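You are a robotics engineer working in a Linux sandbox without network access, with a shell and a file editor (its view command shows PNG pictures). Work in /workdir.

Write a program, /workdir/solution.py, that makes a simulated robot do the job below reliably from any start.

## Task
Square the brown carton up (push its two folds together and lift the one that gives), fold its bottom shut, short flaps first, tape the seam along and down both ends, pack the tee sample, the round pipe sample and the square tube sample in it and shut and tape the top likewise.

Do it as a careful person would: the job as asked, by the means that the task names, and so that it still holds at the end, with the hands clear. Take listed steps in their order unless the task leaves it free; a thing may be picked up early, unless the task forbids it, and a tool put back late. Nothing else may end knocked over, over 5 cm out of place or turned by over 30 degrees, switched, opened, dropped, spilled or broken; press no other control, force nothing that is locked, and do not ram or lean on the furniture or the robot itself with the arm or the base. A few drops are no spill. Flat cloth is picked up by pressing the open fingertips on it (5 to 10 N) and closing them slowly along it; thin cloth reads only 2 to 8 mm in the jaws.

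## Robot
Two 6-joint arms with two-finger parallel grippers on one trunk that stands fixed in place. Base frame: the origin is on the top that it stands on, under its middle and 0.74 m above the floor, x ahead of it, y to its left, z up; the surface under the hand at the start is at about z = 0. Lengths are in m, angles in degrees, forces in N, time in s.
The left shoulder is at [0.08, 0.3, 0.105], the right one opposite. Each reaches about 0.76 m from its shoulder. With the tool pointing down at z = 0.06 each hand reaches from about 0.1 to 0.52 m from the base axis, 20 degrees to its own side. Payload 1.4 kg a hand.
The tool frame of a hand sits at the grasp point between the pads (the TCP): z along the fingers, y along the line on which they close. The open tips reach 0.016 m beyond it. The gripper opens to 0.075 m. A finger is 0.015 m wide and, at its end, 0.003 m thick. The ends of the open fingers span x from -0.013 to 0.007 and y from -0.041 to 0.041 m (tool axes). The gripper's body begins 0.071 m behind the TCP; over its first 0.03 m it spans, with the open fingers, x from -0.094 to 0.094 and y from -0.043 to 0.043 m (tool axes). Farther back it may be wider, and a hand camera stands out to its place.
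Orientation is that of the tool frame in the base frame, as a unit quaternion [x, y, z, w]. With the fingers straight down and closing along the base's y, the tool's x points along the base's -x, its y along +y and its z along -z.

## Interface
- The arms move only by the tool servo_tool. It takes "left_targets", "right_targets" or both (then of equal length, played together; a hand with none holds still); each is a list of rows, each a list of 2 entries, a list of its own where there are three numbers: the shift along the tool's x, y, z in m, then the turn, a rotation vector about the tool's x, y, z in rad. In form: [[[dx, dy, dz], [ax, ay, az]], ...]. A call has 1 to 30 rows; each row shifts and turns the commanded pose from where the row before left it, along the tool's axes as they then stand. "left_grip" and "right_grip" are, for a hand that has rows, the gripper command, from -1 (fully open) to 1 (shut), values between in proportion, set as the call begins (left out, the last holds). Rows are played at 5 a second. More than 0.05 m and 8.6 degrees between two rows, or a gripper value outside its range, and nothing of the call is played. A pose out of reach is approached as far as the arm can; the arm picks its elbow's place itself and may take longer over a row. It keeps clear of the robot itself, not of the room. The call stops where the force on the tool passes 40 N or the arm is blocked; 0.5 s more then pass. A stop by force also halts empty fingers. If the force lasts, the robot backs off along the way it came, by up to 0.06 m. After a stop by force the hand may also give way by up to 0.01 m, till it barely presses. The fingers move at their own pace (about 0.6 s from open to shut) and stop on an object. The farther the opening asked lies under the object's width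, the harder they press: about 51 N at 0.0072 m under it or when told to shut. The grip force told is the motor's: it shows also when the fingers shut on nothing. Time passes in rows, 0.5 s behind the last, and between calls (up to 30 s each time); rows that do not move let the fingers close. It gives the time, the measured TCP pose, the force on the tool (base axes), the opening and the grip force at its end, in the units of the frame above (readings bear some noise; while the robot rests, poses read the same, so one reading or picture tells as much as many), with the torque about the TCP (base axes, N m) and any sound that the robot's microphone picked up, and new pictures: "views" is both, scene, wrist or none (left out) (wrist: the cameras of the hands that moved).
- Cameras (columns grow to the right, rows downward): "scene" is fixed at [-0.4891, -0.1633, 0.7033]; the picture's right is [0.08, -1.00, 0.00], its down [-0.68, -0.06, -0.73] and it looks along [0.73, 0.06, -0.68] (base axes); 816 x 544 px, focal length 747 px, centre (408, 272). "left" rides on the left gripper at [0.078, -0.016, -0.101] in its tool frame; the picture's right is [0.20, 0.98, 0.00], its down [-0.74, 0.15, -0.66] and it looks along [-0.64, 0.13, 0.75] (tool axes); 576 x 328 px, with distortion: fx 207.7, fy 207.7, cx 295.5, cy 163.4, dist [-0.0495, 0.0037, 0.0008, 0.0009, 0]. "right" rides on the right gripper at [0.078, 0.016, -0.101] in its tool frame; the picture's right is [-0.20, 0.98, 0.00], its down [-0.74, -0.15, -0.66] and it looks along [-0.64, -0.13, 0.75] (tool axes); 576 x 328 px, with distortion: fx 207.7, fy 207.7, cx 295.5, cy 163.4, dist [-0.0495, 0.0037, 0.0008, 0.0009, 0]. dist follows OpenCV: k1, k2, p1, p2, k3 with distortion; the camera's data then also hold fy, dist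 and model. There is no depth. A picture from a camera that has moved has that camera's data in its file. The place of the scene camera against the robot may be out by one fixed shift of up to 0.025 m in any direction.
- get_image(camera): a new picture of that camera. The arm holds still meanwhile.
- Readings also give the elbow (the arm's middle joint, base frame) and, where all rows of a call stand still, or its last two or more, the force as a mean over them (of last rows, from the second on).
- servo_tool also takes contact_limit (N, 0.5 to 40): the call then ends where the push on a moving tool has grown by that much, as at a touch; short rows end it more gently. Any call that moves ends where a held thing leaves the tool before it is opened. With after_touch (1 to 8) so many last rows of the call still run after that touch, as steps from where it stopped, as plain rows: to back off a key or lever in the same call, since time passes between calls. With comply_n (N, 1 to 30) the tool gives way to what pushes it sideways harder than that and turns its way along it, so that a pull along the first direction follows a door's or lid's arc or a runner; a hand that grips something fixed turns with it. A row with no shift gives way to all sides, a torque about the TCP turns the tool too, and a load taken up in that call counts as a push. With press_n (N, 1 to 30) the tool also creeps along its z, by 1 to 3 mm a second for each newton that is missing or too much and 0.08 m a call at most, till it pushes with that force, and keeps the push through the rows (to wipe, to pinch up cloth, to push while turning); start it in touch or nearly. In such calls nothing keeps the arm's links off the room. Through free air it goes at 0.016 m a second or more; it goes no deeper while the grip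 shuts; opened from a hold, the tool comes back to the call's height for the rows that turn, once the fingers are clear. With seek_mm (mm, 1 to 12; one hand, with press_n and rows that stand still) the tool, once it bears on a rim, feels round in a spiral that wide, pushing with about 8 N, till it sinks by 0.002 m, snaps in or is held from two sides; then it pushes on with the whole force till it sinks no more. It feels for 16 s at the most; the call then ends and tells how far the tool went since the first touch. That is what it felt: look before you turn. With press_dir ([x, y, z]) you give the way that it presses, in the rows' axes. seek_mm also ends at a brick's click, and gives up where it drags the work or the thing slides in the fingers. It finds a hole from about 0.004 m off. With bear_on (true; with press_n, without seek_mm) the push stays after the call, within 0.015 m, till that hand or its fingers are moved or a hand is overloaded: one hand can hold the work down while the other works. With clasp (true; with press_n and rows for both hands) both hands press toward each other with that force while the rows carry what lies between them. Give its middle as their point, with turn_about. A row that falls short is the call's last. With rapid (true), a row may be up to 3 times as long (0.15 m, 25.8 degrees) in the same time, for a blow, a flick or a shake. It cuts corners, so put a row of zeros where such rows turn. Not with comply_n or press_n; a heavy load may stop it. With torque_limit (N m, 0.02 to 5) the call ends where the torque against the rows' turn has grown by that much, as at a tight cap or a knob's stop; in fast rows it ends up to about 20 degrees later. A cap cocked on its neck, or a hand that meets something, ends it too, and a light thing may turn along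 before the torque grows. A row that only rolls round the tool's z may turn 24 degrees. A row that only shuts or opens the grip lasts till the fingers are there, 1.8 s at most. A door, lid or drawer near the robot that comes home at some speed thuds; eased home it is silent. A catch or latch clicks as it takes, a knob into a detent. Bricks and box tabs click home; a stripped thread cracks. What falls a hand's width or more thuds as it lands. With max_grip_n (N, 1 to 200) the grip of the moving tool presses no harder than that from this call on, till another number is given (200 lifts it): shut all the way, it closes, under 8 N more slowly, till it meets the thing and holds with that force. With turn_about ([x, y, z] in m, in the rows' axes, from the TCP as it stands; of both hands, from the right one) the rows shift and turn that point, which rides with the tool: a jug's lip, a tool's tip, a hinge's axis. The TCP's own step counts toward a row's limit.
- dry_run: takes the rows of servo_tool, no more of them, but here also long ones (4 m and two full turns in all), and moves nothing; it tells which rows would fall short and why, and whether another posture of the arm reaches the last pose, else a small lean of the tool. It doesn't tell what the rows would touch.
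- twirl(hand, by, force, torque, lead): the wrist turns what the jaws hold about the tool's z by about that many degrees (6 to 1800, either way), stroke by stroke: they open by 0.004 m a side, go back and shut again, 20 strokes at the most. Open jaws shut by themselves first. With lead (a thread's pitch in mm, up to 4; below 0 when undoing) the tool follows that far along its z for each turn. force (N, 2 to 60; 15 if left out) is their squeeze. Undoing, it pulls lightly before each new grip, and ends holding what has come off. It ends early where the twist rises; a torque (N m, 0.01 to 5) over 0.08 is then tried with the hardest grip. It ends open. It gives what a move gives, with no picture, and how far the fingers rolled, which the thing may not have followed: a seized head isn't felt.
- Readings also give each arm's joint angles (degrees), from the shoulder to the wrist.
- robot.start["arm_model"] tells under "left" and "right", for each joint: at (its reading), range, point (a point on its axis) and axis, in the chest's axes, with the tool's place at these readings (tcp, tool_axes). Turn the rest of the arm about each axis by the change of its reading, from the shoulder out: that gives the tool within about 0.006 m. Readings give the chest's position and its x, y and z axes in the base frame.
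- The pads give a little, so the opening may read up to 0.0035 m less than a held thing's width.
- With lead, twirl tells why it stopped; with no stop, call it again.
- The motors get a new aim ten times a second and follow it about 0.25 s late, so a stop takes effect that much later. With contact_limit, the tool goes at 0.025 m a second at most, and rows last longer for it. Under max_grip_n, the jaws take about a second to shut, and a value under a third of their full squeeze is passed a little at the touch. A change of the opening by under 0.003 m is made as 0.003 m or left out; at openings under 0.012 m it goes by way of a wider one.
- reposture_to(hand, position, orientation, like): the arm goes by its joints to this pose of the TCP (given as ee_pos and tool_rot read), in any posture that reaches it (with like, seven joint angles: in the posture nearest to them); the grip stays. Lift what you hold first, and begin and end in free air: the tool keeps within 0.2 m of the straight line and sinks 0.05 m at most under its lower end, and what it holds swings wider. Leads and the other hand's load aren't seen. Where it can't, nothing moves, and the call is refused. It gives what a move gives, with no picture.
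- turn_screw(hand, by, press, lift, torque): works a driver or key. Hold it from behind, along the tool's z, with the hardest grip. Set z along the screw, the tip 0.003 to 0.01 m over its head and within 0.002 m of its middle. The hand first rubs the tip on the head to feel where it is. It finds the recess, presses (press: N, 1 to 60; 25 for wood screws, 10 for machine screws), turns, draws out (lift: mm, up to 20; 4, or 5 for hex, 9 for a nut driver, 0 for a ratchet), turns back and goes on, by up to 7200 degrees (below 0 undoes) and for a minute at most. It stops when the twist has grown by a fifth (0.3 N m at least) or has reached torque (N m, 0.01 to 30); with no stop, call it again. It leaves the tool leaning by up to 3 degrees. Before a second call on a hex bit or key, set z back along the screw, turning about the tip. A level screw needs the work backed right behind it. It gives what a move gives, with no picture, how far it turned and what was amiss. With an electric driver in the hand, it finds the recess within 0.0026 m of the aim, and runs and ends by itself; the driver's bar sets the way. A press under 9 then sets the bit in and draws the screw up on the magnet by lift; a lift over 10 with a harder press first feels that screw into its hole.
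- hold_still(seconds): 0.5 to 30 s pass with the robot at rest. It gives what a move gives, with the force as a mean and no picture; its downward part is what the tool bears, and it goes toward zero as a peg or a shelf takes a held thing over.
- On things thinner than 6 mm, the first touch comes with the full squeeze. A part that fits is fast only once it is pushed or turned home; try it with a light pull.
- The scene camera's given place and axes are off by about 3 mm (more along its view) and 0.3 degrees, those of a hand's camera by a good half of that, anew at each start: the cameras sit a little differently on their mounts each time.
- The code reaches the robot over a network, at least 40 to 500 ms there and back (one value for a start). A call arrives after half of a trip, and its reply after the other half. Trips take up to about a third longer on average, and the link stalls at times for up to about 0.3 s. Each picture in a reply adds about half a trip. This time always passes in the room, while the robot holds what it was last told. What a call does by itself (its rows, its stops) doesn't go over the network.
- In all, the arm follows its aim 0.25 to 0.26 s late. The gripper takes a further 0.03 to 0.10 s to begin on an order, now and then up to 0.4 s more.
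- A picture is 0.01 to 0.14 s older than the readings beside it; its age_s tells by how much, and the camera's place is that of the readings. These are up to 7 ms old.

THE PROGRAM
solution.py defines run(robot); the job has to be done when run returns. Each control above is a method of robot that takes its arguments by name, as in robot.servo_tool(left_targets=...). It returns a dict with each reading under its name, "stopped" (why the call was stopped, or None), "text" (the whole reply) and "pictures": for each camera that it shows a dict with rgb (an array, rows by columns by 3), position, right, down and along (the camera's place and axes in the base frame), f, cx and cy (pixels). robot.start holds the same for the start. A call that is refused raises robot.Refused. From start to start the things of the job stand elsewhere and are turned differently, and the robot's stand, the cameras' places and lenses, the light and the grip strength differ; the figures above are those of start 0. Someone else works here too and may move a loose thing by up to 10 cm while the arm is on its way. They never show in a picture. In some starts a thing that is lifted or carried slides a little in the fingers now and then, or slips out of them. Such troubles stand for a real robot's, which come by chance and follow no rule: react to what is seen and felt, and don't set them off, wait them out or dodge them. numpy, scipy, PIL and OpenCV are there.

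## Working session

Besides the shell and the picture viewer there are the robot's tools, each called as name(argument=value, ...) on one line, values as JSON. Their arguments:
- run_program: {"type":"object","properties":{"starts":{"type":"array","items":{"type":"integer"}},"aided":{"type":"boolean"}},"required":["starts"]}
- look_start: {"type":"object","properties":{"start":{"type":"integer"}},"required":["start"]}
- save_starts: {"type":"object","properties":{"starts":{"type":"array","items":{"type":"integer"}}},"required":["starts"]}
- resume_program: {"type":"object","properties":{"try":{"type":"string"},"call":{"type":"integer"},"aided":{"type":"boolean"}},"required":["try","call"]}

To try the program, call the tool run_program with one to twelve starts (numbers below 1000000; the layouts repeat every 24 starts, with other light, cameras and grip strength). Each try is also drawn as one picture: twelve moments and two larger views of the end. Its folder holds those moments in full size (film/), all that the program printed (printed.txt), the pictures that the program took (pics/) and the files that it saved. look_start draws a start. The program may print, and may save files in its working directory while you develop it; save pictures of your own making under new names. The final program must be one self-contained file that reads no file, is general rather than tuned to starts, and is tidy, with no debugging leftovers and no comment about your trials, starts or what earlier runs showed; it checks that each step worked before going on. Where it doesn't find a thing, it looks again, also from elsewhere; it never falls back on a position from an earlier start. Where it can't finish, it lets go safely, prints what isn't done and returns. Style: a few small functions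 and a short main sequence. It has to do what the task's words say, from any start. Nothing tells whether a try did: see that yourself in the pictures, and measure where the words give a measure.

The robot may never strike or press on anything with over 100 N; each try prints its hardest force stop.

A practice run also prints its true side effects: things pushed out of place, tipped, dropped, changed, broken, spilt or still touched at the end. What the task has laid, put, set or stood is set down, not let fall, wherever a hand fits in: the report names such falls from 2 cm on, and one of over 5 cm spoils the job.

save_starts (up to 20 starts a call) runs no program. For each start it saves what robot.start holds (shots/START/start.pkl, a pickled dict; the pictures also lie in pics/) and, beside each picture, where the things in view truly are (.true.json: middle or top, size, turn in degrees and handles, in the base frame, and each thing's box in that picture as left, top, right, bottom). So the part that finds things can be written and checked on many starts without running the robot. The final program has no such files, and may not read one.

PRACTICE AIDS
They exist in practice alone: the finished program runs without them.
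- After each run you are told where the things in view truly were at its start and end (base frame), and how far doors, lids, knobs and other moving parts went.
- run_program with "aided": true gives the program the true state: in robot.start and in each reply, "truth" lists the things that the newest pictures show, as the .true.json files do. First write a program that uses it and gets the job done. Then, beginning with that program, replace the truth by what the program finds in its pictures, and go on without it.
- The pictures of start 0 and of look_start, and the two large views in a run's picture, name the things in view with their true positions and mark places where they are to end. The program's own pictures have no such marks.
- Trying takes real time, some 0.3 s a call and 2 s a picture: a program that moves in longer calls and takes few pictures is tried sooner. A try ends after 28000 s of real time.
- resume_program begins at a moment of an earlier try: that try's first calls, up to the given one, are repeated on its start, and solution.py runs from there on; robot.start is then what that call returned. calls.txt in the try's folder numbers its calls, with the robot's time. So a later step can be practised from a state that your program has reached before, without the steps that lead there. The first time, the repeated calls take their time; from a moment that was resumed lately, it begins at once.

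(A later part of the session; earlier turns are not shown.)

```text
truly, at the end (base frame, m): brown carton middle [0.38, -0.163, 0.052], turned -55.0 degrees; brown carton back top flap middle [0.29, -0.235, 0.103], turned to 90.2 degrees (shut 90.0, open 0.0); brown carton back wall middle [0.258, -0.257, 0.052], turned to 92.5 degrees (shut 90.0, open 0.0); red tape gun middle [0.401, -0.415, 0.029], turned 47.0 degrees; brown carton left top flap middle [0.278, -0.149, 0.097], turned to 93.8 degrees (shut 90.0, open 0.0); brown carton left wall middle [0.255, -0.118, 0.052], turned to 87.5 degrees (shut 90.0, open 0.0); leaflet middle [0.406, 0.049, 0.133], turned -46.0 degrees; brown carton front top flap middle [0.349, -0.185, 0.103], turned to 90.4 degrees (shut 90.0, open 0.0)
truly, parts that move: brown carton back top flap turns from 90 (shut) to 0 (open) degrees: 0 at the start, -1.7 to 90.5 on the way, 90.2 at the end; brown carton back wall turns from 90 (shut) to 0 (open) degrees: 178 at the start, 45 to 178 on the way, 92.5 at the end; brown carton back bottom flap turns from 90 (shut) to 0 (open) degrees: 0 at the start, -1.9 to 90.7 on the way, 90 at the end; brown carton front top flap turns from 90 (shut) to 0 (open) degrees: 0 at the start, -1.2 to 90.5 on the way, 90.4 at the end; brown carton left top flap turns from 90 (shut) to 0 (open) degrees: 0 at the start, 0 to 154.6 on the way, 93.8 at the end; brown carton left wall turns from 90 (shut) to 0 (open) degrees: 2 at the start, 2 to 135 on the way, 87.5 at the end; brown carton front bottom flap turns from 90 (shut) to 0 (open) degrees: 0 at the start, -0.9 to 90.6 on the way, 90 at the end; brown carton left bottom flap turns from 90 (shut) to 0 (open) degrees: 0 at the start, 0 to 157.5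 on the way, 89.7 at the end

start 71: the program ran to its end; ended at 2185 s after 1468 calls; force stops 0; side effects: none; picture: runs/099_start71/film.png
truly, at the start (base frame, m): tee sample middle [0.812, -0.411, 0.018], turned 51.0 degrees; round pipe sample middle [0.549, -0.226, 0.019], turned -20.0 degrees; square tube sample middle [0.594, -0.35, 0.015], turned 104.0 degrees; brown carton right top flap middle [0.324, -0.289, 0.004], turned to -0.0 degrees (shut 90.0, open 0.0); brown carton back top flap middle [0.306, -0.259, 0.011], turned to 0.0 degrees (shut 90.0, open 0.0); brown carton right wall middle [0.257, -0.342, 0.004], turned to 2.0 degrees (shut 90.0, open 0.0); red tape gun middle [0.401, -0.48, 0.029], turned 50.0 degrees; brown carton back wall middle [0.236, -0.314, 0.011], turned to 178.0 degrees (shut 90.0, open 0.0); leaflet middle [0.33, 0.008, 0.133], turned -58.0 degrees; brown carton right bottom flap middle [0.19, -0.394, 0.004], turned to -0.0 degrees (shut 90.0, open 0.0); brown carton back bottom flap middle [0.165, -0.368, 0.011], turned to 0.0 degrees (shut 90.0, open 0.0); brown carton left top flap middle [0.189, -0.116, 0.008], turned to 0.0 degrees (shut 90.0, open 0.0); brown carton left wall middle [0.122, -0.168, 0.008], turned to 2.0 degrees (shut 90.0, open 0.0); brown carton front bottom flap middle [0.074, -0.25, 0.002], turned to 0.0 degrees (shut 90.0, open 0.0); brown carton left bottom flap middle [0.055, -0.22, 0.008], turned to 0.0 degrees (shut 90.0, open 0.0); insulating tape middle [0.697, -0.548, 0.01], turned -51.0 degrees
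truly, at the end (base frame, m): brown carton middle [0.313, -0.211, 0.052], turned -77.0 degrees; brown carton right top flap middle [0.253, -0.303, 0.095], turned to 97.0 degrees (shut 90.0, open 0.0); brown carton right wall middle [0.263, -0.34, 0.052], turned to 87.5 degrees (shut 90.0, open 0.0); brown carton back top flap middle [0.201, -0.242, 0.103], turned to 90.2 degrees (shut 90.0, open 0.0); brown carton front top flap middle [0.275, -0.219, 0.103], turned to 90.4 degrees (shut 90.0, open 0.0); leaflet middle [0.344, 0.007, 0.133], turned -55.0 degrees; brown carton left top flap middle [0.224, -0.159, 0.097], turned to 93.4 degrees (shut 90.0, open 0.0); red tape gun middle [0.405, -0.482, 0.029], turned 48.0 degrees; brown carton back wall middle [0.164, -0.251, 0.052], turned to 92.5 degrees (shut 90.0, open 0.0); brown carton left wall middle [0.214, -0.122, 0.052], turned to 87.5 degrees (shut 90.0, open 0.0); brown carton back bottom flap middle [0.201, -0.242, 0.002], turned to 90.0 degrees (shut 90.0, open 0.0)
truly, parts that move: brown carton right top flap turns from 90 (shut) to 0 (open) degrees: -0 at the start, -0 to 159.6 on the way, 97 at the end; brown carton back top flap turns from 90 (shut) to 0 (open) degrees: 0 at the start, -0.9 to 90.5 on the way, 90.2 at the end; brown carton right wall turns from 90 (shut) to 0 (open) degrees: 2 at the start, 2 to 135 on the way, 87.5 at the end; brown carton back wall turns from 90 (shut) to 0 (open) degrees: 178 at the start, 45 to 178 on the way, 92.5 at the end; brown carton right bottom flap turns from 90 (shut) to 0 (open) degrees: -0 at the start, -0 to 153.9 on the way, 89.7 at the end; brown carton back bottom flap turns from 90 (shut) to 0 (open) degrees: 0 at the start, -1.5 to 90.5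 on the way, 90 at the end; brown carton left top flap turns from 90 (shut) to 0 (open) degrees: 0 at the start, 0 to 154.1 on the way, 93.4 at the end; brown carton left wall turns from 90 (shut) to 0 (open) degrees: 2 at the start, 2 to 135 on the way, 87.5 at the end

start 58: the program ran to its end; ended at 2274 s after 1348 calls; force stops 0; side effects: none; picture: runs/099_start58/film.png
truly, at the start (base frame, m): tee sample middle [0.463, -0.565, 0.018], turned 131.0 degrees; brown carton inside top [0.162, 0.004, 0.079], turned -107.0 degrees; round pipe sample middle [0.307, -0.202, 0.019], turned -15.0 degrees; square tube sample middle [0.308, -0.67, 0.015], turned -78.0 degrees; red tape gun middle [0.144, -0.523, 0.029], turned 5.0 degrees; insulating tape middle [0.305, -0.78, 0.01], turned -96.0 degrees; brown carton left top flap middle [0.296, 0.0, 0.008], turned to 0.0 degrees (shut 90.0, open 0.0); brown carton left wall middle [0.215, 0.025, 0.008], turned to 2.0 degrees (shut 90.0, open 0.0); brown carton right top flap middle [0.233, -0.211, 0.004], turned to -0.0 degrees (shut 90.0, open 0.0); brown carton front top flap middle [0.29, -0.035, 0.002], turned to 0.0 degrees (shut 90.0, open 0.0); brown carton right wall middle [0.151, -0.186, 0.004], turned to 2.0 degrees (shut 90.0, open 0.0); brown carton left bottom flap middle [0.134, 0.049, 0.008], turned to 0.0 degrees (shut 90.0, open 0.0); brown carton back top flap middle [0.246, -0.178, 0.011], turned to 0.0 degrees (shut 90.0, open 0.0); brown carton back wall middle [0.161, -0.153, 0.011], turned to 178.0 degrees (shut 90.0, open 0.0); brown carton front bottom flap middle [0.12, 0.017, 0.002], turned to 0.0 degrees (shut 90.0, open 0.0); leaflet middle [0.473,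 -0.237, 0.133], turned -94.0 degrees
truly, at the end (base frame, m): brown carton middle [0.345, -0.125, 0.052], turned -81.0 degrees; brown carton left top flap middle [0.26, -0.068, 0.097], turned to 92.6 degrees (shut 90.0, open 0.0); red tape gun middle [0.142, -0.53, 0.029], turned -1.0 degrees; brown carton left wall middle [0.252, -0.03, 0.052], turned to 87.5 degrees (shut 90.0, open 0.0); brown carton back top flap middle [0.233, -0.15, 0.103], turned to 90.2 degrees (shut 90.0, open 0.0); brown carton right top flap middle [0.28, -0.214, 0.094], turned to 97.1 degrees (shut 90.0, open 0.0); brown carton right wall middle [0.288, -0.251, 0.052], turned to 87.5 degrees (shut 90.0, open 0.0); brown carton front top flap middle [0.308, -0.131, 0.103], turned to 90.3 degrees (shut 90.0, open 0.0); brown carton back wall middle [0.195, -0.156, 0.052], turned to 92.5 degrees (shut 90.0, open 0.0); leaflet middle [0.471, -0.239, 0.133], turned -93.0 degrees
truly, parts that move: brown carton left top flap turns from 90 (shut) to 0 (open) degrees: 0 at the start, 0 to 152.8 on the way, 92.6 at the end; brown carton left wall turns from 90 (shut) to 0 (open) degrees: 2 at the start, 2 to 135 on the way, 87.5 at the end; brown carton right top flap turns from 90 (shut) to 0 (open) degrees: -0 at the start, -0 to 159.9 on the way, 97.1 at the end; brown carton front top flap turns from 90 (shut) to 0 (open) degrees: 0 at the start, -1.3 to 90.4 on the way, 90.3 at the end; brown carton right wall turns from 90 (shut) to 0 (open) degrees: 2 at the start, 2 to 135 on the way, 87.5 at the end; brown carton left bottom flap turns from 90 (shut) to 0 (open) degrees: 0 at the start, 0 to 155.6 on the way, 89.7 at the end; brown carton back top flap turns from 90 (shut) to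 0 (open) degrees: 0 at the start, -1.5 to 90.5 on the way, 90.2 at the end; brown carton back wall turns from 90 (shut) to 0 (open) degrees: 178 at the start, 45 to 178 on the way, 92.5 at the end

start 59: the program ran to its end; ended at 2033 s after 1375 calls; force stops 0; side effects: none; picture: runs/099_start59/film.png
truly, at the start (base frame, m): brown carton middle [0.167, -0.027, 0.002], turned -120.0 degrees; tee sample middle [0.324, -0.66, 0.018], turned 19.0 degrees; brown carton inside top [0.128, -0.005, 0.079], turned -120.0 degrees; round pipe sample middle [0.287, -0.393, 0.019], turned 117.0 degrees; square tube sample middle [0.521, -0.652, 0.015], turned 120.0 degrees; red tape gun middle [0.144, -0.523, 0.029], turned 5.0 degrees; insulating tape middle [0.305, -0.78, 0.01], turned -96.0 degrees; brown carton right top flap middle [0.148, -0.23, 0.004], turned to -0.0 degrees (shut 90.0, open 0.0); brown carton back top flap middle [0.169, -0.202, 0.011], turned to 0.0 degrees (shut 90.0, open 0.0); brown carton left wall middle [0.184, 0.003, 0.008], turned to 2.0 degrees (shut 90.0, open 0.0); brown carton left top flap middle [0.258, -0.039, 0.008], turned to 0.0 degrees (shut 90.0, open 0.0); brown carton left bottom flap middle [0.111, 0.045, 0.008], turned to 0.0 degrees (shut 90.0, open 0.0); brown carton front top flap middle [0.244, -0.072, 0.002], turned to 0.0 degrees (shut 90.0, open 0.0); brown carton back wall middle [0.092, -0.157, 0.011], turned to 178.0 degrees (shut 90.0, open 0.0); brown carton front bottom flap middle [0.09, 0.017, 0.002], turned to 0.0 degrees (shut 90.0, open 0.0); leaflet middle [0.479, -0.259, 0.133], turned -97.0 degrees
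truly, at the end (base frame, m): brown carton middle [0.354, -0.112, 0.052], turned -82.0 degrees; brown carton left top flap middle [0.269, -0.054, 0.098], turned to 91.6 degrees (shut 90.0, open 0.0); red tape gun middle [0.151, -0.522, 0.029], turned 3.0 degrees; brown carton left wall middle [0.262, -0.016, 0.052], turned to 87.5 degrees (shut 90.0, open 0.0); brown carton back top flap middle [0.241, -0.136, 0.103], turned to 90.2 degrees (shut 90.0, open 0.0); brown carton front top flap middle [0.316, -0.118, 0.103], turned to 90.3 degrees (shut 90.0, open 0.0); brown carton back wall middle [0.203, -0.141, 0.052], turned to 92.5 degrees (shut 90.0, open 0.0); brown carton right top flap middle [0.288, -0.2, 0.095], turned to 96.7 degrees (shut 90.0, open 0.0); leaflet middle [0.479, -0.25, 0.133], turned -96.0 degrees
truly, parts that move: brown carton right top flap turns from 90 (shut) to 0 (open) degrees: -0 at the start, -0 to 159.3 on the way, 96.7 at the end; brown carton back top flap turns from 90 (shut) to 0 (open) degrees: 0 at the start, -0.3 to 90.5 on the way, 90.2 at the end; brown carton left wall turns from 90 (shut) to 0 (open) degrees: 2 at the start, 2 to 135 on the way, 87.5 at the end; brown carton left top flap turns from 90 (shut) to 0 (open) degrees: 0 at the start, 0 to 151.1 on the way, 91.6 at the end; brown carton left bottom flap turns from 90 (shut) to 0 (open) degrees: 0 at the start, 0 to 153.6 on the way, 89.7 at the end; brown carton front top flap turns from 90 (shut) to 0 (open) degrees: 0 at the start, -0.7 to 90.4 on the way, 90.3 at the end; brown carton back wall turns from 90 (shut) to 0 (open) degrees: 178 at the start, 45 to 178 on the way, 92.5 at the end; brown carton front bottom flap turns from 90 (shut) to 0 (open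) degrees: 0 at the start, -1.3 to 90.5 on the way, 90 at the end

start 57: the program ran to its end; ended at 2322 s after 1477 calls; force stops 0; side effects: none; picture: runs/099_start57/film.png
truly, at the start (base frame, m): tee sample middle [0.608, -0.193, 0.018], turned 140.0 degrees; brown carton inside top [0.093, -0.175, 0.079], turned -67.0 degrees; round pipe sample middle [0.685, -0.099, 0.019], turned -132.0 degrees; square tube sample middle [0.608, -0.382, 0.015], turned -66.0 degrees; brown carton back top flap middle [0.274, -0.262, 0.011], turned to 0.0 degrees (shut 90.0, open 0.0); red tape gun middle [0.401, -0.48, 0.029], turned 50.0 degrees; brown carton back wall middle [0.192, -0.297, 0.011], turned to 178.0 degrees (shut 90.0, open 0.0); leaflet middle [0.422, 0.034, 0.133], turned -35.0 degrees; brown carton front top flap middle [0.216, -0.124, 0.002], turned to 0.0 degrees (shut 90.0, open 0.0); brown carton left top flap middle [0.199, -0.093, 0.008], turned to 0.0 degrees (shut 90.0, open 0.0); brown carton back bottom flap middle [0.11, -0.331, 0.011], turned to 0.0 degrees (shut 90.0, open 0.0); brown carton left wall middle [0.121, -0.126, 0.008], turned to 2.0 degrees (shut 90.0, open 0.0); brown carton front bottom flap middle [0.052, -0.192, 0.002], turned to 0.0 degrees (shut 90.0, open 0.0); brown carton left bottom flap middle [0.042, -0.158, 0.008], turned to 0.0 degrees (shut 90.0, open 0.0); insulating tape middle [0.697, -0.548, 0.01], turned -51.0 degrees
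truly, at the end (base frame, m): brown carton middle [0.379, -0.159, 0.052], turned -54.0 degrees; brown carton back top flap middle [0.289, -0.232, 0.103], turned to 90.1 degrees (shut 90.0, open 0.0); brown carton left top flap middle [0.277, -0.146, 0.097], turned to 92.6 degrees (shut 90.0, open 0.0); brown carton left wall middle [0.253, -0.116, 0.052], turned to 87.5 degrees (shut 90.0, open 0.0); brown carton back wall middle [0.258, -0.254, 0.052], turned to 92.5 degrees (shut 90.0, open 0.0); red tape gun middle [0.396, -0.482, 0.029], turned 48.0 degrees; leaflet middle [0.414, 0.021, 0.133], turned -40.0 degrees; brown carton front top flap middle [0.348, -0.182, 0.103], turned to 90.4 degrees (shut 90.0, open 0.0)
truly, parts that move: brown carton back top flap turns from 90 (shut) to 0 (open) degrees: 0 at the start, -2 to 90.5 on the way, 90.1 at the end; brown carton back wall turns from 90 (shut) to 0 (open) degrees: 178 at the start, 45 to 178 on the way, 92.5 at the end; brown carton front top flap turns from 90 (shut) to 0 (open) degrees: 0 at the start, -1.7 to 90.4 on the way, 90.4 at the end; brown carton left top flap turns from 90 (shut) to 0 (open) degrees: 0 at the start, 0 to 152.5 on the way, 92.6 at the end; brown carton back bottom flap turns from 90 (shut) to 0 (open) degrees: 0 at the start, -1.7 to 90.6 on the way, 90 at the end; brown carton left wall turns from 90 (shut) to 0 (open) degrees: 2 at the start, 2 to 135 on the way, 87.5 at the end; brown carton front bottom flap turns from 90 (shut) to 0 (open) degrees: 0 at the start, -0.4 to 90.6 on the way, 90 at the end; brown carton left bottom flap turns from 90 (shut) to 0 (open) degrees: 0 at the start, 0 to 157.9 on the way, 89.7 at the end

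start 62: the program ran to its end; ended at 2278 s after 1431 calls; force stops 0; side effects: none; picture: runs/099_start62/film.png
truly, at the start (base frame, m): tee sample middle [0.768, -0.279, 0.018], turned 177.0 degrees; round pipe sample middle [0.668, -0.213, 0.019], turned -50.0 degrees; square tube sample middle [0.721, -0.408, 0.015], turned 76.0 degrees; brown carton right top flap middle [0.295, -0.241, 0.004], turned to -0.0 degrees (shut 90.0, open 0.0); brown carton back top flap middle [0.272, -0.214, 0.011], turned to 0.0 degrees (shut 90.0, open 0.0); brown carton right wall middle [0.237, -0.302, 0.004], turned to 2.0 degrees (shut 90.0, open 0.0); red tape gun middle [0.471, -0.48, 0.029], turned 50.0 degrees; brown carton back wall middle [0.211, -0.278, 0.011], turned to 178.0 degrees (shut 90.0, open 0.0); leaflet middle [0.44, -0.04, 0.133], turned -61.0 degrees; brown carton right bottom flap middle [0.178, -0.364, 0.004], turned to -0.0 degrees (shut 90.0, open 0.0); brown carton back bottom flap middle [0.15, -0.343, 0.011], turned to 0.0 degrees (shut 90.0, open 0.0); brown carton front top flap middle [0.163, -0.111, 0.002], turned to 0.0 degrees (shut 90.0, open 0.0); brown carton left top flap middle [0.135, -0.089, 0.008], turned to 0.0 degrees (shut 90.0, open 0.0); brown carton left wall middle [0.077, -0.151, 0.008], turned to 2.0 degrees (shut 90.0, open 0.0); brown carton front bottom flap middle [0.041, -0.24, 0.002], turned to 0.0 degrees (shut 90.0, open 0.0); brown carton left bottom flap middle [0.018, -0.213, 0.008], turned to 0.0 degrees (shut 90.0, open 0.0)
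truly, at the end (base frame, m): brown carton middle [0.381, -0.156, 0.052], turned -53.0 degrees; brown carton back top flap middle [0.293, -0.229, 0.103], turned to 90.2 degrees (shut 90.0, open 0.0); brown carton right top flap middle [0.365, -0.264, 0.095], turned to 96.5 degrees (shut 90.0, open 0.0); brown carton left wall middle [0.255, -0.114, 0.052], turned to 87.5 degrees (shut 90.0, open 0.0); brown carton back wall middle [0.262, -0.252, 0.052], turned to 92.5 degrees (shut 90.0, open 0.0); brown carton right wall middle [0.388, -0.294, 0.052], turned to 87.5 degrees (shut 90.0, open 0.0); brown carton front top flap middle [0.351, -0.178, 0.103], turned to 90.4 degrees (shut 90.0, open 0.0); leaflet middle [0.449, -0.034, 0.133], turned -56.0 degrees; red tape gun middle [0.477, -0.477, 0.029], turned 49.0 degrees
truly, parts that move: brown carton right top flap turns from 90 (shut) to 0 (open) degrees: -0 at the start, -0 to 158.9 on the way, 96.5 at the end; brown carton back top flap turns from 90 (shut) to 0 (open) degrees: 0 at the start, -0.2 to 90.5 on the way, 90.2 at the end; brown carton right wall turns from 90 (shut) to 0 (open) degrees: 2 at the start, 2 to 135 on the way, 87.5 at the end; brown carton back wall turns from 90 (shut) to 0 (open) degrees: 178 at the start, 45 to 178 on the way, 92.5 at the end; brown carton right bottom flap turns from 90 (shut) to 0 (open) degrees: -0 at the start, -0 to 157.4 on the way, 89.7 at the end; brown carton back bottom flap turns from 90 (shut) to 0 (open) degrees: 0 at the start, -1.3 to 90.5 on the way, 90 at the end; brown carton front top flap turns from 90 (shut) to 0 (open) degrees: 0 at the start, -1.7 to 90.4 on the way, 90.4 at the end; brown carton left top flap turns from 90 (shut) to 0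 (open) degrees: 0 at the start, 0 to 152.2 on the way, 92.2 at the end

start 67: the program ran to its end; ended at 2097 s after 1455 calls; force stops 0; side effects: none; picture: runs/099_start67/film.png
truly, at the start (base frame, m): brown carton middle [0.099, -0.16, 0.002], turned -46.0 degrees; tee sample middle [0.66, -0.415, 0.018], turned 50.0 degrees; brown carton inside top [0.067, -0.191, 0.079], turned -46.0 degrees; round pipe sample middle [0.717, -0.244, 0.019], turned 30.0 degrees; square tube sample middle [0.59, -0.347, 0.015], turned -71.0 degrees; red tape gun middle [0.401, -0.48, 0.029], turned 50.0 degrees; leaflet middle [0.356, -0.046, 0.133], turned -47.0 degrees; brown carton right bottom flap middle [0.168, -0.351, 0.004], turned to -0.0 degrees (shut 90.0, open 0.0); brown carton back bottom flap middle [0.14, -0.329, 0.011], turned to 0.0 degrees (shut 90.0, open 0.0); brown carton right wall middle [0.229, -0.292, 0.004], turned to 2.0 degrees (shut 90.0, open 0.0); brown carton left top flap middle [0.135, -0.075, 0.008], turned to 0.0 degrees (shut 90.0, open 0.0); brown carton back wall middle [0.204, -0.267, 0.011], turned to 178.0 degrees (shut 90.0, open 0.0); brown carton front top flap middle [0.163, -0.098, 0.002], turned to 0.0 degrees (shut 90.0, open 0.0); brown carton right top flap middle [0.289, -0.233, 0.004], turned to -0.0 degrees (shut 90.0, open 0.0); brown carton back top flap middle [0.267, -0.205, 0.011], turned to 0.0 degrees (shut 90.0, open 0.0); brown carton front bottom flap middle [0.036, -0.222, 0.002], turned to 0.0 degrees (shut 90.0, open 0.0)
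truly, at the end (base frame, m): brown carton middle [0.318, -0.24, 0.052], turned -78.0 degrees; brown carton back top flap middle [0.206, -0.27, 0.103], turned to 90.0 degrees (shut 90.0, open 0.0); brown carton front top flap middle [0.281, -0.248, 0.103], turned to 90.3 degrees (shut 90.0, open 0.0); brown carton back wall middle [0.169, -0.278, 0.052], turned to 92.5 degrees (shut 90.0, open 0.0); leaflet middle [0.354, -0.046, 0.133], turned -45.0 degrees; brown carton left top flap middle [0.23, -0.186, 0.098], turned to 91.9 degrees (shut 90.0, open 0.0); red tape gun middle [0.398, -0.483, 0.029], turned 48.0 degrees; brown carton left wall middle [0.22, -0.149, 0.052], turned to 87.5 degrees (shut 90.0, open 0.0)
truly, parts that move: brown carton right bottom flap turns from 90 (shut) to 0 (open) degrees: -0 at the start, -0 to 156.9 on the way, 89.7 at the end; brown carton back bottom flap turns from 90 (shut) to 0 (open) degrees: 0 at the start, -1.6 to 90.6 on the way, 90 at the end; brown carton right wall turns from 90 (shut) to 0 (open) degrees: 2 at the start, 2 to 135 on the way, 87.5 at the end; brown carton left top flap turns from 90 (shut) to 0 (open) degrees: 0 at the start, 0 to 151.5 on the way, 91.9 at the end; brown carton back wall turns from 90 (shut) to 0 (open) degrees: 178 at the start, 45 to 178 on the way, 92.5 at the end; brown carton front top flap turns from 90 (shut) to 0 (open) degrees: 0 at the start, -1.8 to 90.4 on the way, 90.3 at the end; brown carton right top flap turns from 90 (shut) to 0 (open) degrees: -0 at the start, -0 to 159.6 on the way, 96.8 at the end; brown carton back top flap turns from 90 (shut) to 0 (open) degrees: 0 at the start, -1.3 to 90.5 on the way, 90 at the end

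start 49: the program ran to its end; ended at 1980 s after 1363 calls; force stops 0; side effects: none; picture: runs/099_start49/film.png
truly, at the start (base frame, m): brown carton middle [0.096, -0.172, 0.002], turned -45.0 degrees; tee sample middle [0.486, -0.305, 0.018], turned 126.0 degrees; brown carton inside top [0.064, -0.203, 0.079], turned -45.0 degrees; round pipe sample middle [0.355, -0.142, 0.019], turned 141.0 degrees; square tube sample middle [0.765, -0.46, 0.015], turned -106.0 degrees; brown carton right bottom flap middle [0.165, -0.363, 0.004], turned to -0.0 degrees (shut 90.0, open 0.0); brown carton back bottom flap middle [0.137, -0.341, 0.011], turned to 0.0 degrees (shut 90.0, open 0.0); red tape gun middle [0.471, -0.551, 0.029], turned 50.0 degrees; brown carton right wall middle [0.225, -0.304, 0.004], turned to 2.0 degrees (shut 90.0, open 0.0); leaflet middle [0.499, -0.042, 0.133], turned -54.0 degrees; brown carton back wall middle [0.201, -0.278, 0.011], turned to 178.0 degrees (shut 90.0, open 0.0); brown carton left top flap middle [0.132, -0.087, 0.008], turned to 0.0 degrees (shut 90.0, open 0.0); brown carton front top flap middle [0.159, -0.109, 0.002], turned to 0.0 degrees (shut 90.0, open 0.0); brown carton right top flap middle [0.286, -0.244, 0.004], turned to -0.0 degrees (shut 90.0, open 0.0); brown carton back top flap middle [0.264, -0.216, 0.011], turned to 0.0 degrees (shut 90.0, open 0.0); brown carton front bottom flap middle [0.032, -0.234, 0.002], turned to 0.0 degrees (shut 90.0, open 0.0)
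truly, at the end (base frame, m): brown carton middle [0.382, -0.165, 0.052], turned -54.0 degrees; brown carton back top flap middle [0.291, -0.237, 0.103], turned to 90.2 degrees (shut 90.0, open 0.0); brown carton back wall middle [0.26, -0.259, 0.052], turned to 92.4 degrees (shut 90.0, open 0.0); brown carton left top flap middle [0.279, -0.151, 0.097], turned to 93.3 degrees (shut 90.0, open 0.0); brown carton front top flap middle [0.35, -0.187, 0.103], turned to 90.4 degrees (shut 90.0, open 0.0); brown carton left wall middle [0.256, -0.121, 0.052], turned to 87.6 degrees (shut 90.0, open 0.0); red tape gun middle [0.472, -0.552, 0.029], turned 49.0 degrees
truly, parts that move: brown carton right bottom flap turns from 90 (shut) to 0 (open) degrees: -0 at the start, -0 to 156.4 on the way, 89.7 at the end; brown carton back bottom flap turns from 90 (shut) to 0 (open) degrees: 0 at the start, -1.7 to 90.5 on the way, 90 at the end; brown carton right wall turns from 90 (shut) to 0 (open) degrees: 2 at the start, 2 to 135 on the way, 87.6 at the end; brown carton back wall turns from 90 (shut) to 0 (open) degrees: 178 at the start, 45 to 178 on the way, 92.4 at the end; brown carton left top flap turns from 90 (shut) to 0 (open) degrees: 0 at the start, 0 to 153.9 on the way, 93.3 at the end; brown carton front top flap turns from 90 (shut) to 0 (open) degrees: 0 at the start, -1.7 to 90.4 on the way, 90.4 at the end; brown carton right top flap turns from 90 (shut) to 0 (open) degrees: -0 at the start, -0 to 158.3 on the way, 96.1 at the end; brown carton back top flap turns from 90 (shut) to 0 (open) degrees: 0 at the start, -1.9 to 90.5 on the way, 90.2 at the end

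start 61: the program ran to its end; ended at 2016 s after 1314 calls; force stops 0; side effects: none; picture: runs/099_start61/film.png
truly, at the start (base frame, m): tee sample middle [0.566, -0.312, 0.018], turned -29.0 degrees; brown carton inside top [0.121, -0.185, 0.079], turned -34.0 degrees; round pipe sample middle [0.582, -0.552, 0.019], turned -111.0 degrees; square tube sample middle [0.754, -0.436, 0.015], turned 39.0 degrees; leaflet middle [0.392, 0.036, 0.133], turned -32.0 degrees; red tape gun middle [0.401, -0.48, 0.029], turned 50.0 degrees; brown carton right bottom flap middle [0.253, -0.321, 0.004], turned to -0.0 degrees (shut 90.0, open 0.0); brown carton back bottom flap middle [0.221, -0.305, 0.011], turned to 0.0 degrees (shut 90.0, open 0.0); brown carton left top flap middle [0.164, -0.058, 0.008], turned to 0.0 degrees (shut 90.0, open 0.0); brown carton front top flap middle [0.196, -0.074, 0.002], turned to 0.0 degrees (shut 90.0, open 0.0); brown carton back top flap middle [0.32, -0.157, 0.011], turned to 0.0 degrees (shut 90.0, open 0.0); brown carton back wall middle [0.271, -0.231, 0.011], turned to 178.0 degrees (shut 90.0, open 0.0); brown carton left wall middle [0.117, -0.128, 0.008], turned to 2.0 degrees (shut 90.0, open 0.0); brown carton front bottom flap middle [0.097, -0.222, 0.002], turned to 0.0 degrees (shut 90.0, open 0.0)
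truly, at the end (base frame, m): brown carton middle [0.381, -0.161, 0.052], turned -55.0 degrees; brown carton back top flap middle [0.29, -0.232, 0.103], turned to 90.3 degrees (shut 90.0, open 0.0); brown carton right top flap middle [0.361, -0.269, 0.095], turned to 96.8 degrees (shut 90.0, open 0.0); brown carton back wall middle [0.259, -0.254, 0.052], turned to 92.5 degrees (shut 90.0, open 0.0); red tape gun middle [0.401, -0.482, 0.029], turned 50.0 degrees; brown carton left top flap middle [0.278, -0.146, 0.098], turned to 91.9 degrees (shut 90.0, open 0.0); brown carton right wall middle [0.384, -0.299, 0.052], turned to 87.5 degrees (shut 90.0, open 0.0); brown carton left wall middle [0.255, -0.116, 0.052], turned to 87.5 degrees (shut 90.0, open 0.0); leaflet middle [0.392, 0.036, 0.133], turned -32.0 degrees; brown carton front top flap middle [0.349, -0.183, 0.103], turned to 90.4 degrees (shut 90.0, open 0.0)
truly, parts that move: brown carton right bottom flap turns from 90 (shut) to 0 (open) degrees: -0 at the start, -0 to 156.8 on the way, 89.7 at the end; brown carton back bottom flap turns from 90 (shut) to 0 (open) degrees: 0 at the start, -1.4 to 90.6 on the way, 90 at the end; brown carton left top flap turns from 90 (shut) to 0 (open) degrees: 0 at the start, 0 to 151.8 on the way, 91.9 at the end; brown carton front top flap turns from 90 (shut) to 0 (open) degrees: 0 at the start, -1.7 to 90.4 on the way, 90.4 at the end; brown carton back top flap turns from 90 (shut) to 0 (open) degrees: 0 at the start, -2 to 90.5 on the way, 90.3 at the end; brown carton back wall turns from 90 (shut) to 0 (open) degrees: 178 at the start, 45 to 178 on the way, 92.5 at the end; brown carton left wall turns from 90 (shut) to 0 (open) degrees: 2 at the start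, 2 to 135 on the way, 87.5 at the end; brown carton front bottom flap turns from 90 (shut) to 0 (open) degrees: 0 at the start, 0 to 90.6 on the way, 90 at the end
```

```bash
cd /workdir; for d in runs/099_*; do echo "$d: $(grep -h "TROUBLE\|Not done\|packed and\|ENOUGH\|Traceback" $d/printed.txt | cut -c1-200 | tr '\n' ';')"; done; cat dev/legq.py
```

```text
runs/099_start30: The carton is packed and taped.;
runs/099_start39: The carton is packed and taped.;
runs/099_start42: The carton is packed and taped.;
runs/099_start48: The carton is packed and taped.;
runs/099_start49: TROUBLE #1157 stopped in row 2 (left hand): the arm was blocked (hand on something outside); the commanded pose is now the measured one ['shut:1981', 'fold_held:1934', 'bear:675', 'move:649', 'play:25;The carton is packed and taped.;
runs/099_start57: The carton is packed and taped.;
runs/099_start58: TROUBLE #98 no free way for the left hand ['square_up:1610', 'drag:1522', 'approach:1279', 'bring:1247', 'travel:803', 'set_out:818'];TROUBLE #1272 no free way for the left hand ['tidy:2384', 'move_leaflet:2204', 'approach:1279', 'bring:1247', 'travel:803', 'set_out:818'];The carton is packed and taped.;
runs/099_start59: The carton is packed and taped.;
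runs/099_start61: The carton is packed and taped.;
runs/099_start62: The carton is packed and taped.;
runs/099_start67: The carton is packed and taped.;
runs/099_start71: TROUBLE #859 stopped in row 1 (right hand): the held thing left the tool; the commanded pose is now the measured one ['<lambda>:2443', 'pack:2435', 'put_in:2415', 'fetch:2404', 'bring_closer:2311', 'p;The carton is packed and taped.;
# legq.py RUN:mark ... rectified pictures of the left and right end after taping
exec(open('/workdir/dev/vis.py').read())
ims=[]
for a in sys.argv[1:]:
    run,mark=a.split(':');lg=load(run);s=lg['marks'][mark];b=revive(s);Q=seam(b.carton);vs=[review(e,b.fix) for e in lg['views'] if s['n']-14<=e[0]<=s['n']]
    col=[]
    for x in (.114,-.114):
        P=xf(Q,grid([x],np.arange(-.08,.08,.001),np.arange(.01,-.11,-.001))).reshape(160,120,3).transpose(1,0,2);n=Q[:3,0]*np.sign(x);c=P[50,80]
        v=max(vs,key=lambda v:(~v.hidden(P[10:70:6,50:110:6].reshape(-1,3))).mean()*(unit(v.pose[:3,3]-c)@n)/norm(v.pose[:3,3]-c)**.3)
        uv=np.float32(v.pixels(P));im=cv2.remap(np.uint8(255*np.clip(v.rgb[:,:,::-1]/255,0,1)**.7),uv[...,0],uv[...,1],1);im=cv2.resize(im,None,fx=1.5,fy=1.5)
        for z in (0,20,40,60): cv2.line(im,(0,int((10+z)*1.5)),(14,int((10+z)*1.5)),(0,255,255),1)
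        col.append(im)
    im=np.vstack(col);cv2.putText(im,a[4:].replace('start',''),(60,12),0,.45,(0,255,255),1);ims.append(im)
tile(ims,6)
```

```bash
cd /workdir; A=""; for s in 30 39 42 48 49 57 58 59 61 62 67 71; do A="$A 099_start$s:s11"; done; python3 dev/legq.py $A; cp viz/a.png viz/legs_top.png; A=""; for s in 30 39 42 48 49 57 58 59 61 62 67 71; do A="$A 099_start$s:s5"; done; python3 dev/legq.py $A; cp viz/a.png viz/legs_bot.png; grep -h "#tint" runs/099_start{30,48,71}/printed.txt | cut -c1-140 | tail -20
```

```text
#tint (-99,-99,-99,-99,6,6,6,6,6,7,6,6,7,6,6,6,6,6,6,6,6,7,7,7,6)
#tint (-99,-99,-99,-99,6,6,6,6,6,7,6,6,7,6,6,6,6,6,6,6,6,7,7,7,6)
#tint (5,5,5,5,7,7,7,7,7,7,7,7,7,7,7,6,7,6,6,6,6,7,7,7,6)
#tint (5,5,5,5,7,7,7,7,7,7,7,7,7,7,7,6,7,6,6,6,6,7,7,7,6)
#tint (5,5,5,5,7,7,7,7,7,7,7,7,7,7,7,6,7,6,6,6,6,7,7,7,6)
#tint (-99,-99,-99,-99,7,6,7,6,6,6,6,6,6,6,6,6,6,6,7,6,6,-99,-99,-99,-99)
#tint (-99,-99,-99,-99,7,6,7,6,6,6,6,6,6,6,6,6,6,6,7,6,6,7,7,7,7)
#tint (8,8,8,9,7,7,7,7,8,7,7,7,7,7,7,6,7,6,7,6,6,7,7,7,7)
#tint (8,8,8,9,7,7,7,7,8,7,7,7,7,7,7,6,7,6,7,6,6,7,7,7,7)
#tint (8,8,8,9,7,7,7,7,8,7,7,7,7,7,7,6,7,6,7,6,6,7,7,7,7)
#tint (-99,4,3,3,4,3,4,3,3,3,3,3,3,3,3,3,3,3,3,4,4,7,7,7,7)
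#tint (-99,4,3,3,4,3,4,3,3,3,3,3,3,3,3,3,3,3,3,4,4,7,7,7,7)
#tint (5,5,5,4,4,4,4,4,4,4,4,4,4,4,4,4,4,3,3,4,4,7,7,7,7)
#tint (5,5,5,4,4,4,4,4,4,4,4,4,4,4,4,4,4,3,3,4,4,7,7,7,7)
#tint (5,5,5,4,4,4,4,4,4,4,4,4,4,4,4,4,4,3,3,4,4,7,7,7,7)
#tint (-99,-99,-99,-99,3,3,4,4,4,4,4,4,4,4,5,5,5,5,5,5,5,-99,-99,-99,-99)
#tint (-99,-99,-99,-99,3,3,5,5,5,4,5,5,4,4,5,5,5,5,5,5,5,7,7,7,7)
#tint (5,5,5,6,4,5,5,6,6,6,5,5,5,5,5,5,5,5,5,5,5,7,7,7,7)
#tint (5,5,5,6,4,5,5,6,6,6,5,5,5,5,5,5,5,5,5,5,5,7,7,7,7)
#tint (5,5,5,6,4,5,5,6,6,6,5,5,5,5,5,5,5,5,5,5,5,7,7,7,7)
```

View /workdir/viz/legs_top.png

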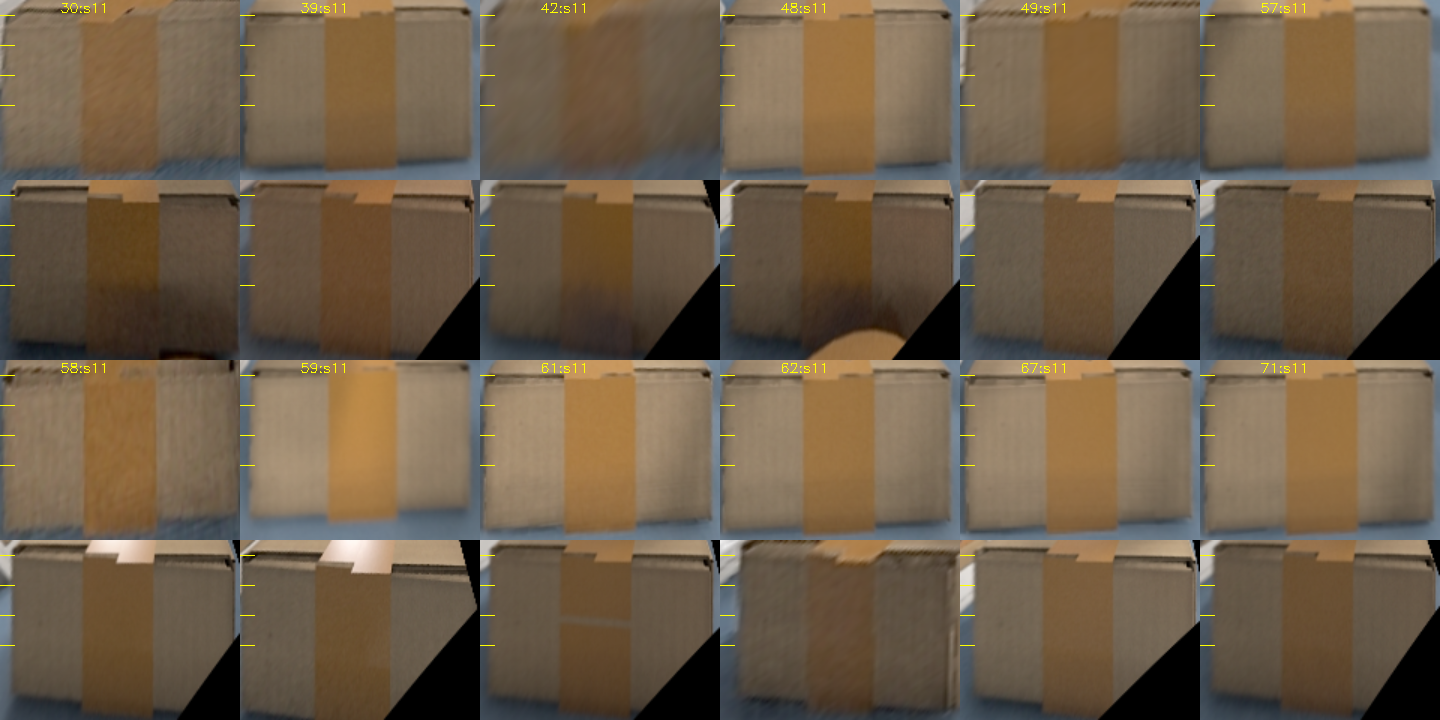

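View /workdir/viz/legs_bot.png

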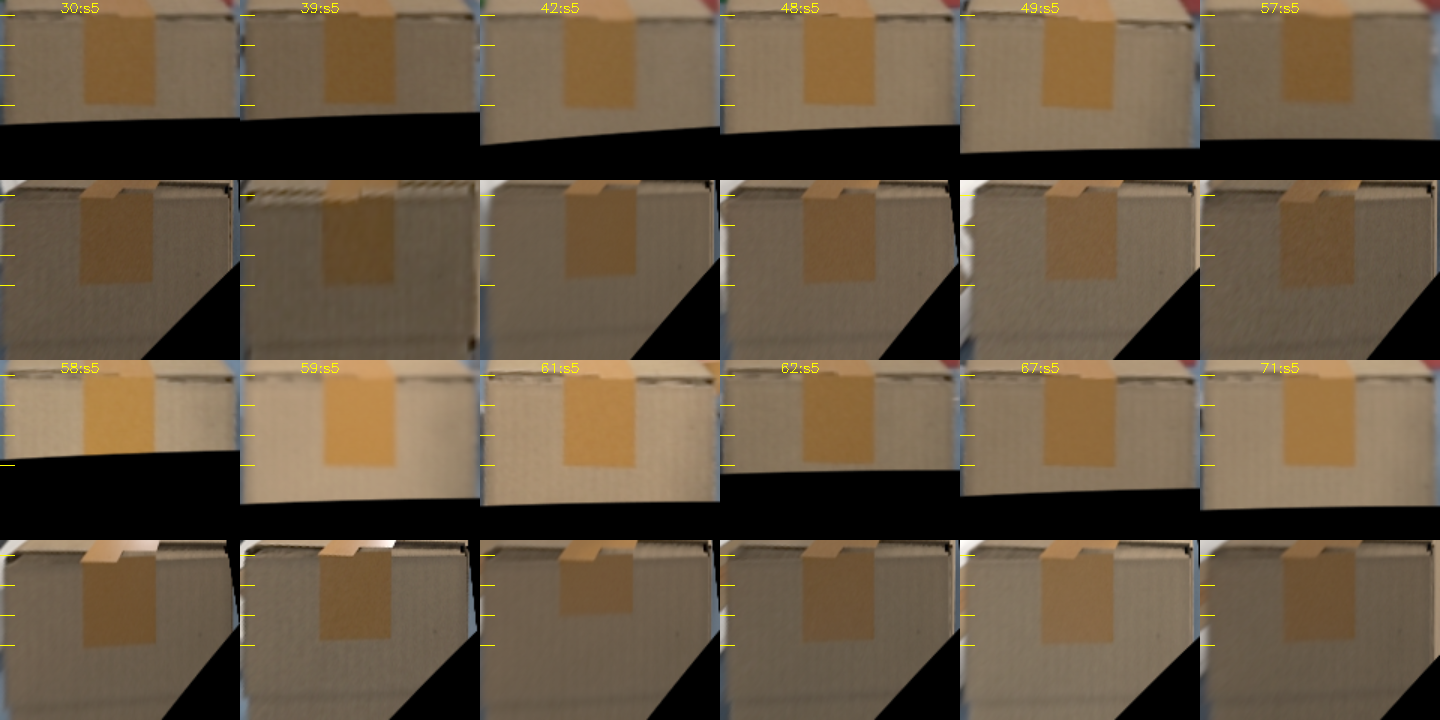

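```bash
cd /workdir; for s in 61 62; do echo == $s; grep -n -B6 -A12 "== held" runs/099_start$s/printed.txt | cut -c1-140 | head -42; done
```

```text
== 61
115-#579 grip |r p(338,-670,23) e(-2,1,0) a(0,0,0) F(-7,10,-1) g22 W87.4 B94/95/53/53 T5/?/1/1 C(325,-212,127)(-53,0,-90)
116-#587 find carton 3v 0.79 (326,-210,-53,93,93,53,95,55)  err (1,2)(0,0)
117-#hold 0.64 (1,0,0,2,-1,4)
118-#593 (0,0,0,0,0) ro (-138,-5,-59) F (-8,-3,-3) Y-4 lean1 d(0,2,1) C(-1,1)0
119-#601 hold |l p(291,-163,188) e(-5,7,-7) a(2,1,-1) F(-4,3,15) g42 W87.4 B94/95/90/90 T5/?/1/1 C(325,-212,126)(-53,0,-90)
120-#604 find carton 3v 0.85 (325,-212,-53,93,90,90,90,90)  err (1,0)(0,0)
121:== held @607 t1004 W87.4 B94/95/90/90 T?/-0/1/? C(325,-212,126)(-53,0,-90)
122-#608 (-126,-60,93,0,0) ro (-127,0,-59) F (-8,-1,-1) Y-2 lean0 d(-2,3,2) C(0,4)0
123-#609 (-126,-60,93,2,0) ro (-124,0,-62) F (-10,-1,-2) Y-0 lean-0 d(-2,3,3) C(0,4)0
124-#610 (-126,-60,93,5,0) ro (-123,0,-62) F (-11,-2,-1) Y0 lean-0 d(-3,4,2) C(0,4)0
125-#611 (-126,-60,93,5,0) ro (-123,0,-63) F (-10,-1,-1) Y0 lean-0 d(-3,4,2) C(0,4)0
126-#612 (-126,-45,92,5,-2) ro (-124,-2,-38) F (-5,2,-10) Y-3 lean1 d(-2,3,2) C(0,4)0 rip
127-#613 (-126,-28,92,5,-2) ro (-123,-2,-21) F (-5,0,-10) Y-3 lean1 d(-3,3,2) C(0,4)0 rip
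128-#614 (-123,-16,90,4,-2) ro (-123,-1,-8) F (-5,2,-9) Y-0 lean1 d(-3,3,2) C(0,4)0
129-#615 (-123,-12,90,4,-2) ro (-122,0,-4) F (-4,2,-8) Y-0 lean1 d(-3,3,2) C(0,4)0
130-#616 (-123,-8,90,4,-2) ro (-118,0,1) F (-3,1,-8) Y0 lean1 d(-2,3,2) C(0,4)0
131-#617 (-123,-4,90,4,-2) ro (-114,0,7) F (-1,2,-7) Y-1 lean1 d(-2,3,3) C(0,4)0
132-#618 (-123,0,90,4,-2) ro (-99,2,9) F (0,2,-5) Y-2 lean1 d(-2,3,2) C(0,4)0 rip
133-#619 (-95,9,86,2,5) ro (-80,3,8) F (-5,-1,6) Y1 lean0 d(-1,3,3) C(0,4)0 rip
--
275-#1174 grip |r p(336,-670,22) e(-1,3,-1) a(0,0,0) F(9,-11,0) g22 W87.5 B90/?/?/? T92/97/53/53 C(319,-207,52)(-55,0,90)
276-#1182 find carton 3v 0.89 (320,-206,-55,87,98,54,96,51)  err (0,1)(0,0)
277-#hold 0.63 (-4,2,-1,0,-1,5)
278-#1188 (0,0,0,0,0) ro (-138,-1,-53) F (1,-1,0) Y-2 lean1 d(0,2,-1) C(-1,1)0
279-#1195 hold |l p(288,-159,114) e(-3,6,-7) a(2,1,0) F(-5,6,19) g42 W87.5 B90/?/?/? T92/97/90/90 C(319,-207,52)(-55,0,90)
280-#1198 find carton 3v 0.87 (320,-206,-55,88,90,90,90,90)  err (1,1)(0,0)
281:== held @1201 t1870 W87.5 T92/97/90/90 C(319,-207,52)(-55,0,90)
282-#1202 (-126,-60,93,0,0) ro (-127,-2,-56) F (-7,-2,-4) Y-1 lean1 d(-1,3,0) C(0,1)0
283-#1203 (-126,-60,93,2,0) ro (-125,-1,-57) F (-8,-3,-3) Y-1 lean1 d(-2,3,0) C(0,1)0
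284-#1204 (-126,-60,93,5,0) ro (-123,0,-57) F (-10,-6,-4) Y0 lean1 d(-4,3,1) C(0,1)0 rip
285-#1205 (-126,-60,93,5,0) ro (-123,0,-57) F (-11,-5,-4) Y1 lean1 d(-3,3,1) C(0,1)0
286-#1206 (-126,-45,92,5,-2) ro (-124,0,-36) F (-5,3,-10) Y-0 lean1 d(-3,3,0) C(0,1)0 snap, rip
287-#1207 (-126,-28,92,5,-2) ro (-124,-1,-22) F (-5,1,-10) Y-0 lean1 d(-3,4,0) C(0,1)0
288-#1208 (-124,-16,90,4,-2) ro (-124,-1,-5) F (-5,3,-10) Y-1 lean2 d(-3,3,-1) C(0,1)0 rip
289-#1209 (-124,-12,90,4,-2) ro (-123,-1,-2) F (-4,1,-8) Y0 lean2 d(-3,4,0) C(0,1)0
290-#1210 (-124,-8,90,4,-2) ro (-119,-1,5) F (-3,0,-7) Y-3 lean2 d(-3,3,0) C(0,1)0
291-#1211 (-124,-4,90,4,-2) ro (-116,0,9) F (-2,1,-7) Y-0 lean2 d(-2,4,0) C(0,1)0
292-#1212 (-124,0,90,4,-2) ro (-97,4,12) F (-1,1,-6) Y2 lean1 d(-2,4,-1) C(0,1)0
293-#1213 (-93,12,86,2,5) ro (-77,2,11) F (-4,0,5) Y1 lean0 d(-1,3,0) C(0,1)-0 rip, rip
== 62
132-#675 grip |r p(408,-594,24) e(-1,2,1) a(0,0,0) F(-7,7,0) g22 W87.4 B94/96/53/53 T2/-0/0/1 C(322,-206,127)(-53,0,-90)
133-#684 find carton 3v 0.72 (327,-208,-53,94,97,54,92,53)  err (4,-2)(0,1)
134-#hold 0.59 (1,0,0,2,-2,4)
135-#690 (0,0,0,0,0) ro (-142,-7,-57) F (8,1,-6) Y-8 lean2 d(4,0,-1) C(4,2)-0
136-#698 hold |l p(292,-164,187) e(-5,5,-8) a(1,2,0) F(-1,-2,18) g42 W87.4 B94/96/90/90 T?/-0/1/? C(322,-206,126)(-53,0,-90)
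137-#701 find carton 3v 0.79 (325,-210,-53,92,90,90,90,90)  err (3,-4)(0,0)
138:== held @703 t1166 W87.4 B94/96/90/90 T?/-0/1/? C(322,-206,126)(-53,0,-90)
139-#704 (-126,-60,93,0,0) ro (-128,1,-62) F (-6,-1,-2) Y-1 lean0 d(4,2,-1) C(5,4)0
140-#705 (-126,-60,93,2,0) ro (-127,0,-63) F (-9,-1,-2) Y-4 lean1 d(3,1,0) C(5,4)0
141-#706 (-126,-60,93,5,0) ro (-125,1,-64) F (-8,1,-4) Y-2 lean0 d(2,1,0) C(5,4)0
142-#707 (-126,-60,93,5,0) ro (-125,2,-65) F (-6,2,-5) Y0 lean-0 d(2,2,0) C(5,3)0
143-#708 (-126,-45,92,5,-2) ro (-125,-5,-40) F (-6,3,-9) Y-8 lean1 d(1,1,0) C(4,3)0 rip
144-#709 (-126,-28,92,5,-2) ro (-124,-4,-25) F (-4,-1,-9) Y-6 lean1 d(1,2,1) C(4,3)0
145-#710 (-124,-16,90,4,-2) ro (-124,0,-11) F (-6,3,-10) Y-4 lean2 d(1,2,1) C(4,3)0 rip
146-#711 (-124,-12,90,4,-2) ro (-124,0,-8) F (-3,1,-10) Y-3 lean1 d(2,2,0) C(4,3)0
147-#712 (-124,-8,90,4,-2) ro (-123,0,0) F (-2,2,-8) Y-4 lean2 d(2,2,0) C(4,3)0
148-#713 (-124,-4,90,4,-2) ro (-120,1,3) F (-1,3,-9) Y-4 lean2 d(2,1,0) C(4,3)0
149-#714 (-124,0,90,4,-2) ro (-118,1,7) F (0,3,-8) Y-2 lean1 d(3,2,0) C(4,3)0
150-#715 (-124,4,90,4,-2) ro (-101,1,11) F (3,4,-7) Y-4 lean1 d(3,1,0) C(4,3)0
--
293-#1274 grip |r p(409,-595,24) e(-1,1,1) a(0,0,1) F(12,-8,1) g22 W87.5 T92/97/53/53 C(321,-204,53)(-53,0,90)
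294-#1283 find carton 3v 0.85 (321,-206,-54,85,98,54,96,52)  err (0,-2)(0,-2)
295-#hold 0.64 (1,0,-1,3,-1,4)
296-#1289 (0,0,0,0,0) ro (-146,-7,-59) F (0,0,-9) Y-2 lean1 d(5,0,0) C(2,-1)0
297-#1296 hold |l p(285,-165,114) e(-7,1,-7) a(1,2,-1) F(-4,3,20) g43 W87.5 T92/97/90/90 C(321,-204,53)(-54,0,90)
298-#1299 find carton 3v 0.84 (323,-208,-54,88,90,90,90,90)  err (2,-4)(0,0)
299:== held @1301 t2092 W87.5 T92/97/90/90 C(321,-204,52)(-54,0,90)
300-#1302 (-126,-60,93,0,0) ro (-129,-3,-58) F (-8,0,-4) Y-1 lean1 d(4,2,-1) C(4,-1)0
301-#1303 (-126,-60,93,2,0) ro (-128,-1,-59) F (-8,-5,-3) Y0 lean1 d(4,1,0) C(4,-1)0
302-#1304 (-126,-60,93,5,0) ro (-126,1,-60) F (-10,-5,-3) Y2 lean1 d(3,1,1) C(4,-1)0 rip
303-#1305 (-126,-60,93,5,0) ro (-126,1,-60) F (-7,-3,-4) Y0 lean1 d(3,1,1) C(4,-1)0
304-#1306 (-126,-45,92,5,-2) ro (-126,-3,-40) F (-7,3,-8) Y-1 lean1 d(4,2,1) C(4,-1)0 snap, rip
305-#1307 (-126,-28,92,5,-2) ro (-126,-1,-24) F (-4,-1,-9) Y1 lean1 d(3,1,1) C(4,-1)0
306-#1308 (-126,-16,90,4,-2) ro (-126,0,-11) F (-7,3,-9) Y2 lean1 d(4,2,0) C(4,-1)0 rip
307-#1309 (-126,-12,90,4,-2) ro (-126,0,-8) F (-5,2,-10) Y-0 lean2 d(3,1,0) C(4,-1)0
308-#1310 (-126,-8,90,4,-2) ro (-126,-1,-3) F (-5,2,-9) Y-1 lean2 d(3,1,-1) C(4,-1)0
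309-#1311 (-126,-4,90,4,-2) ro (-121,-1,4) F (-4,2,-9) Y2 lean1 d(3,2,0) C(4,-1)0
310-#1312 (-126,0,90,4,-2) ro (-119,0,7) F (-3,0,-8) Y0 lean1 d(3,1,0) C(4,-1)0
311-#1313 (-126,4,90,4,-2) ro (-96,5,11) F (-2,1,-7) Y3 lean1 d(4,2,0) C(4,-1)0
```

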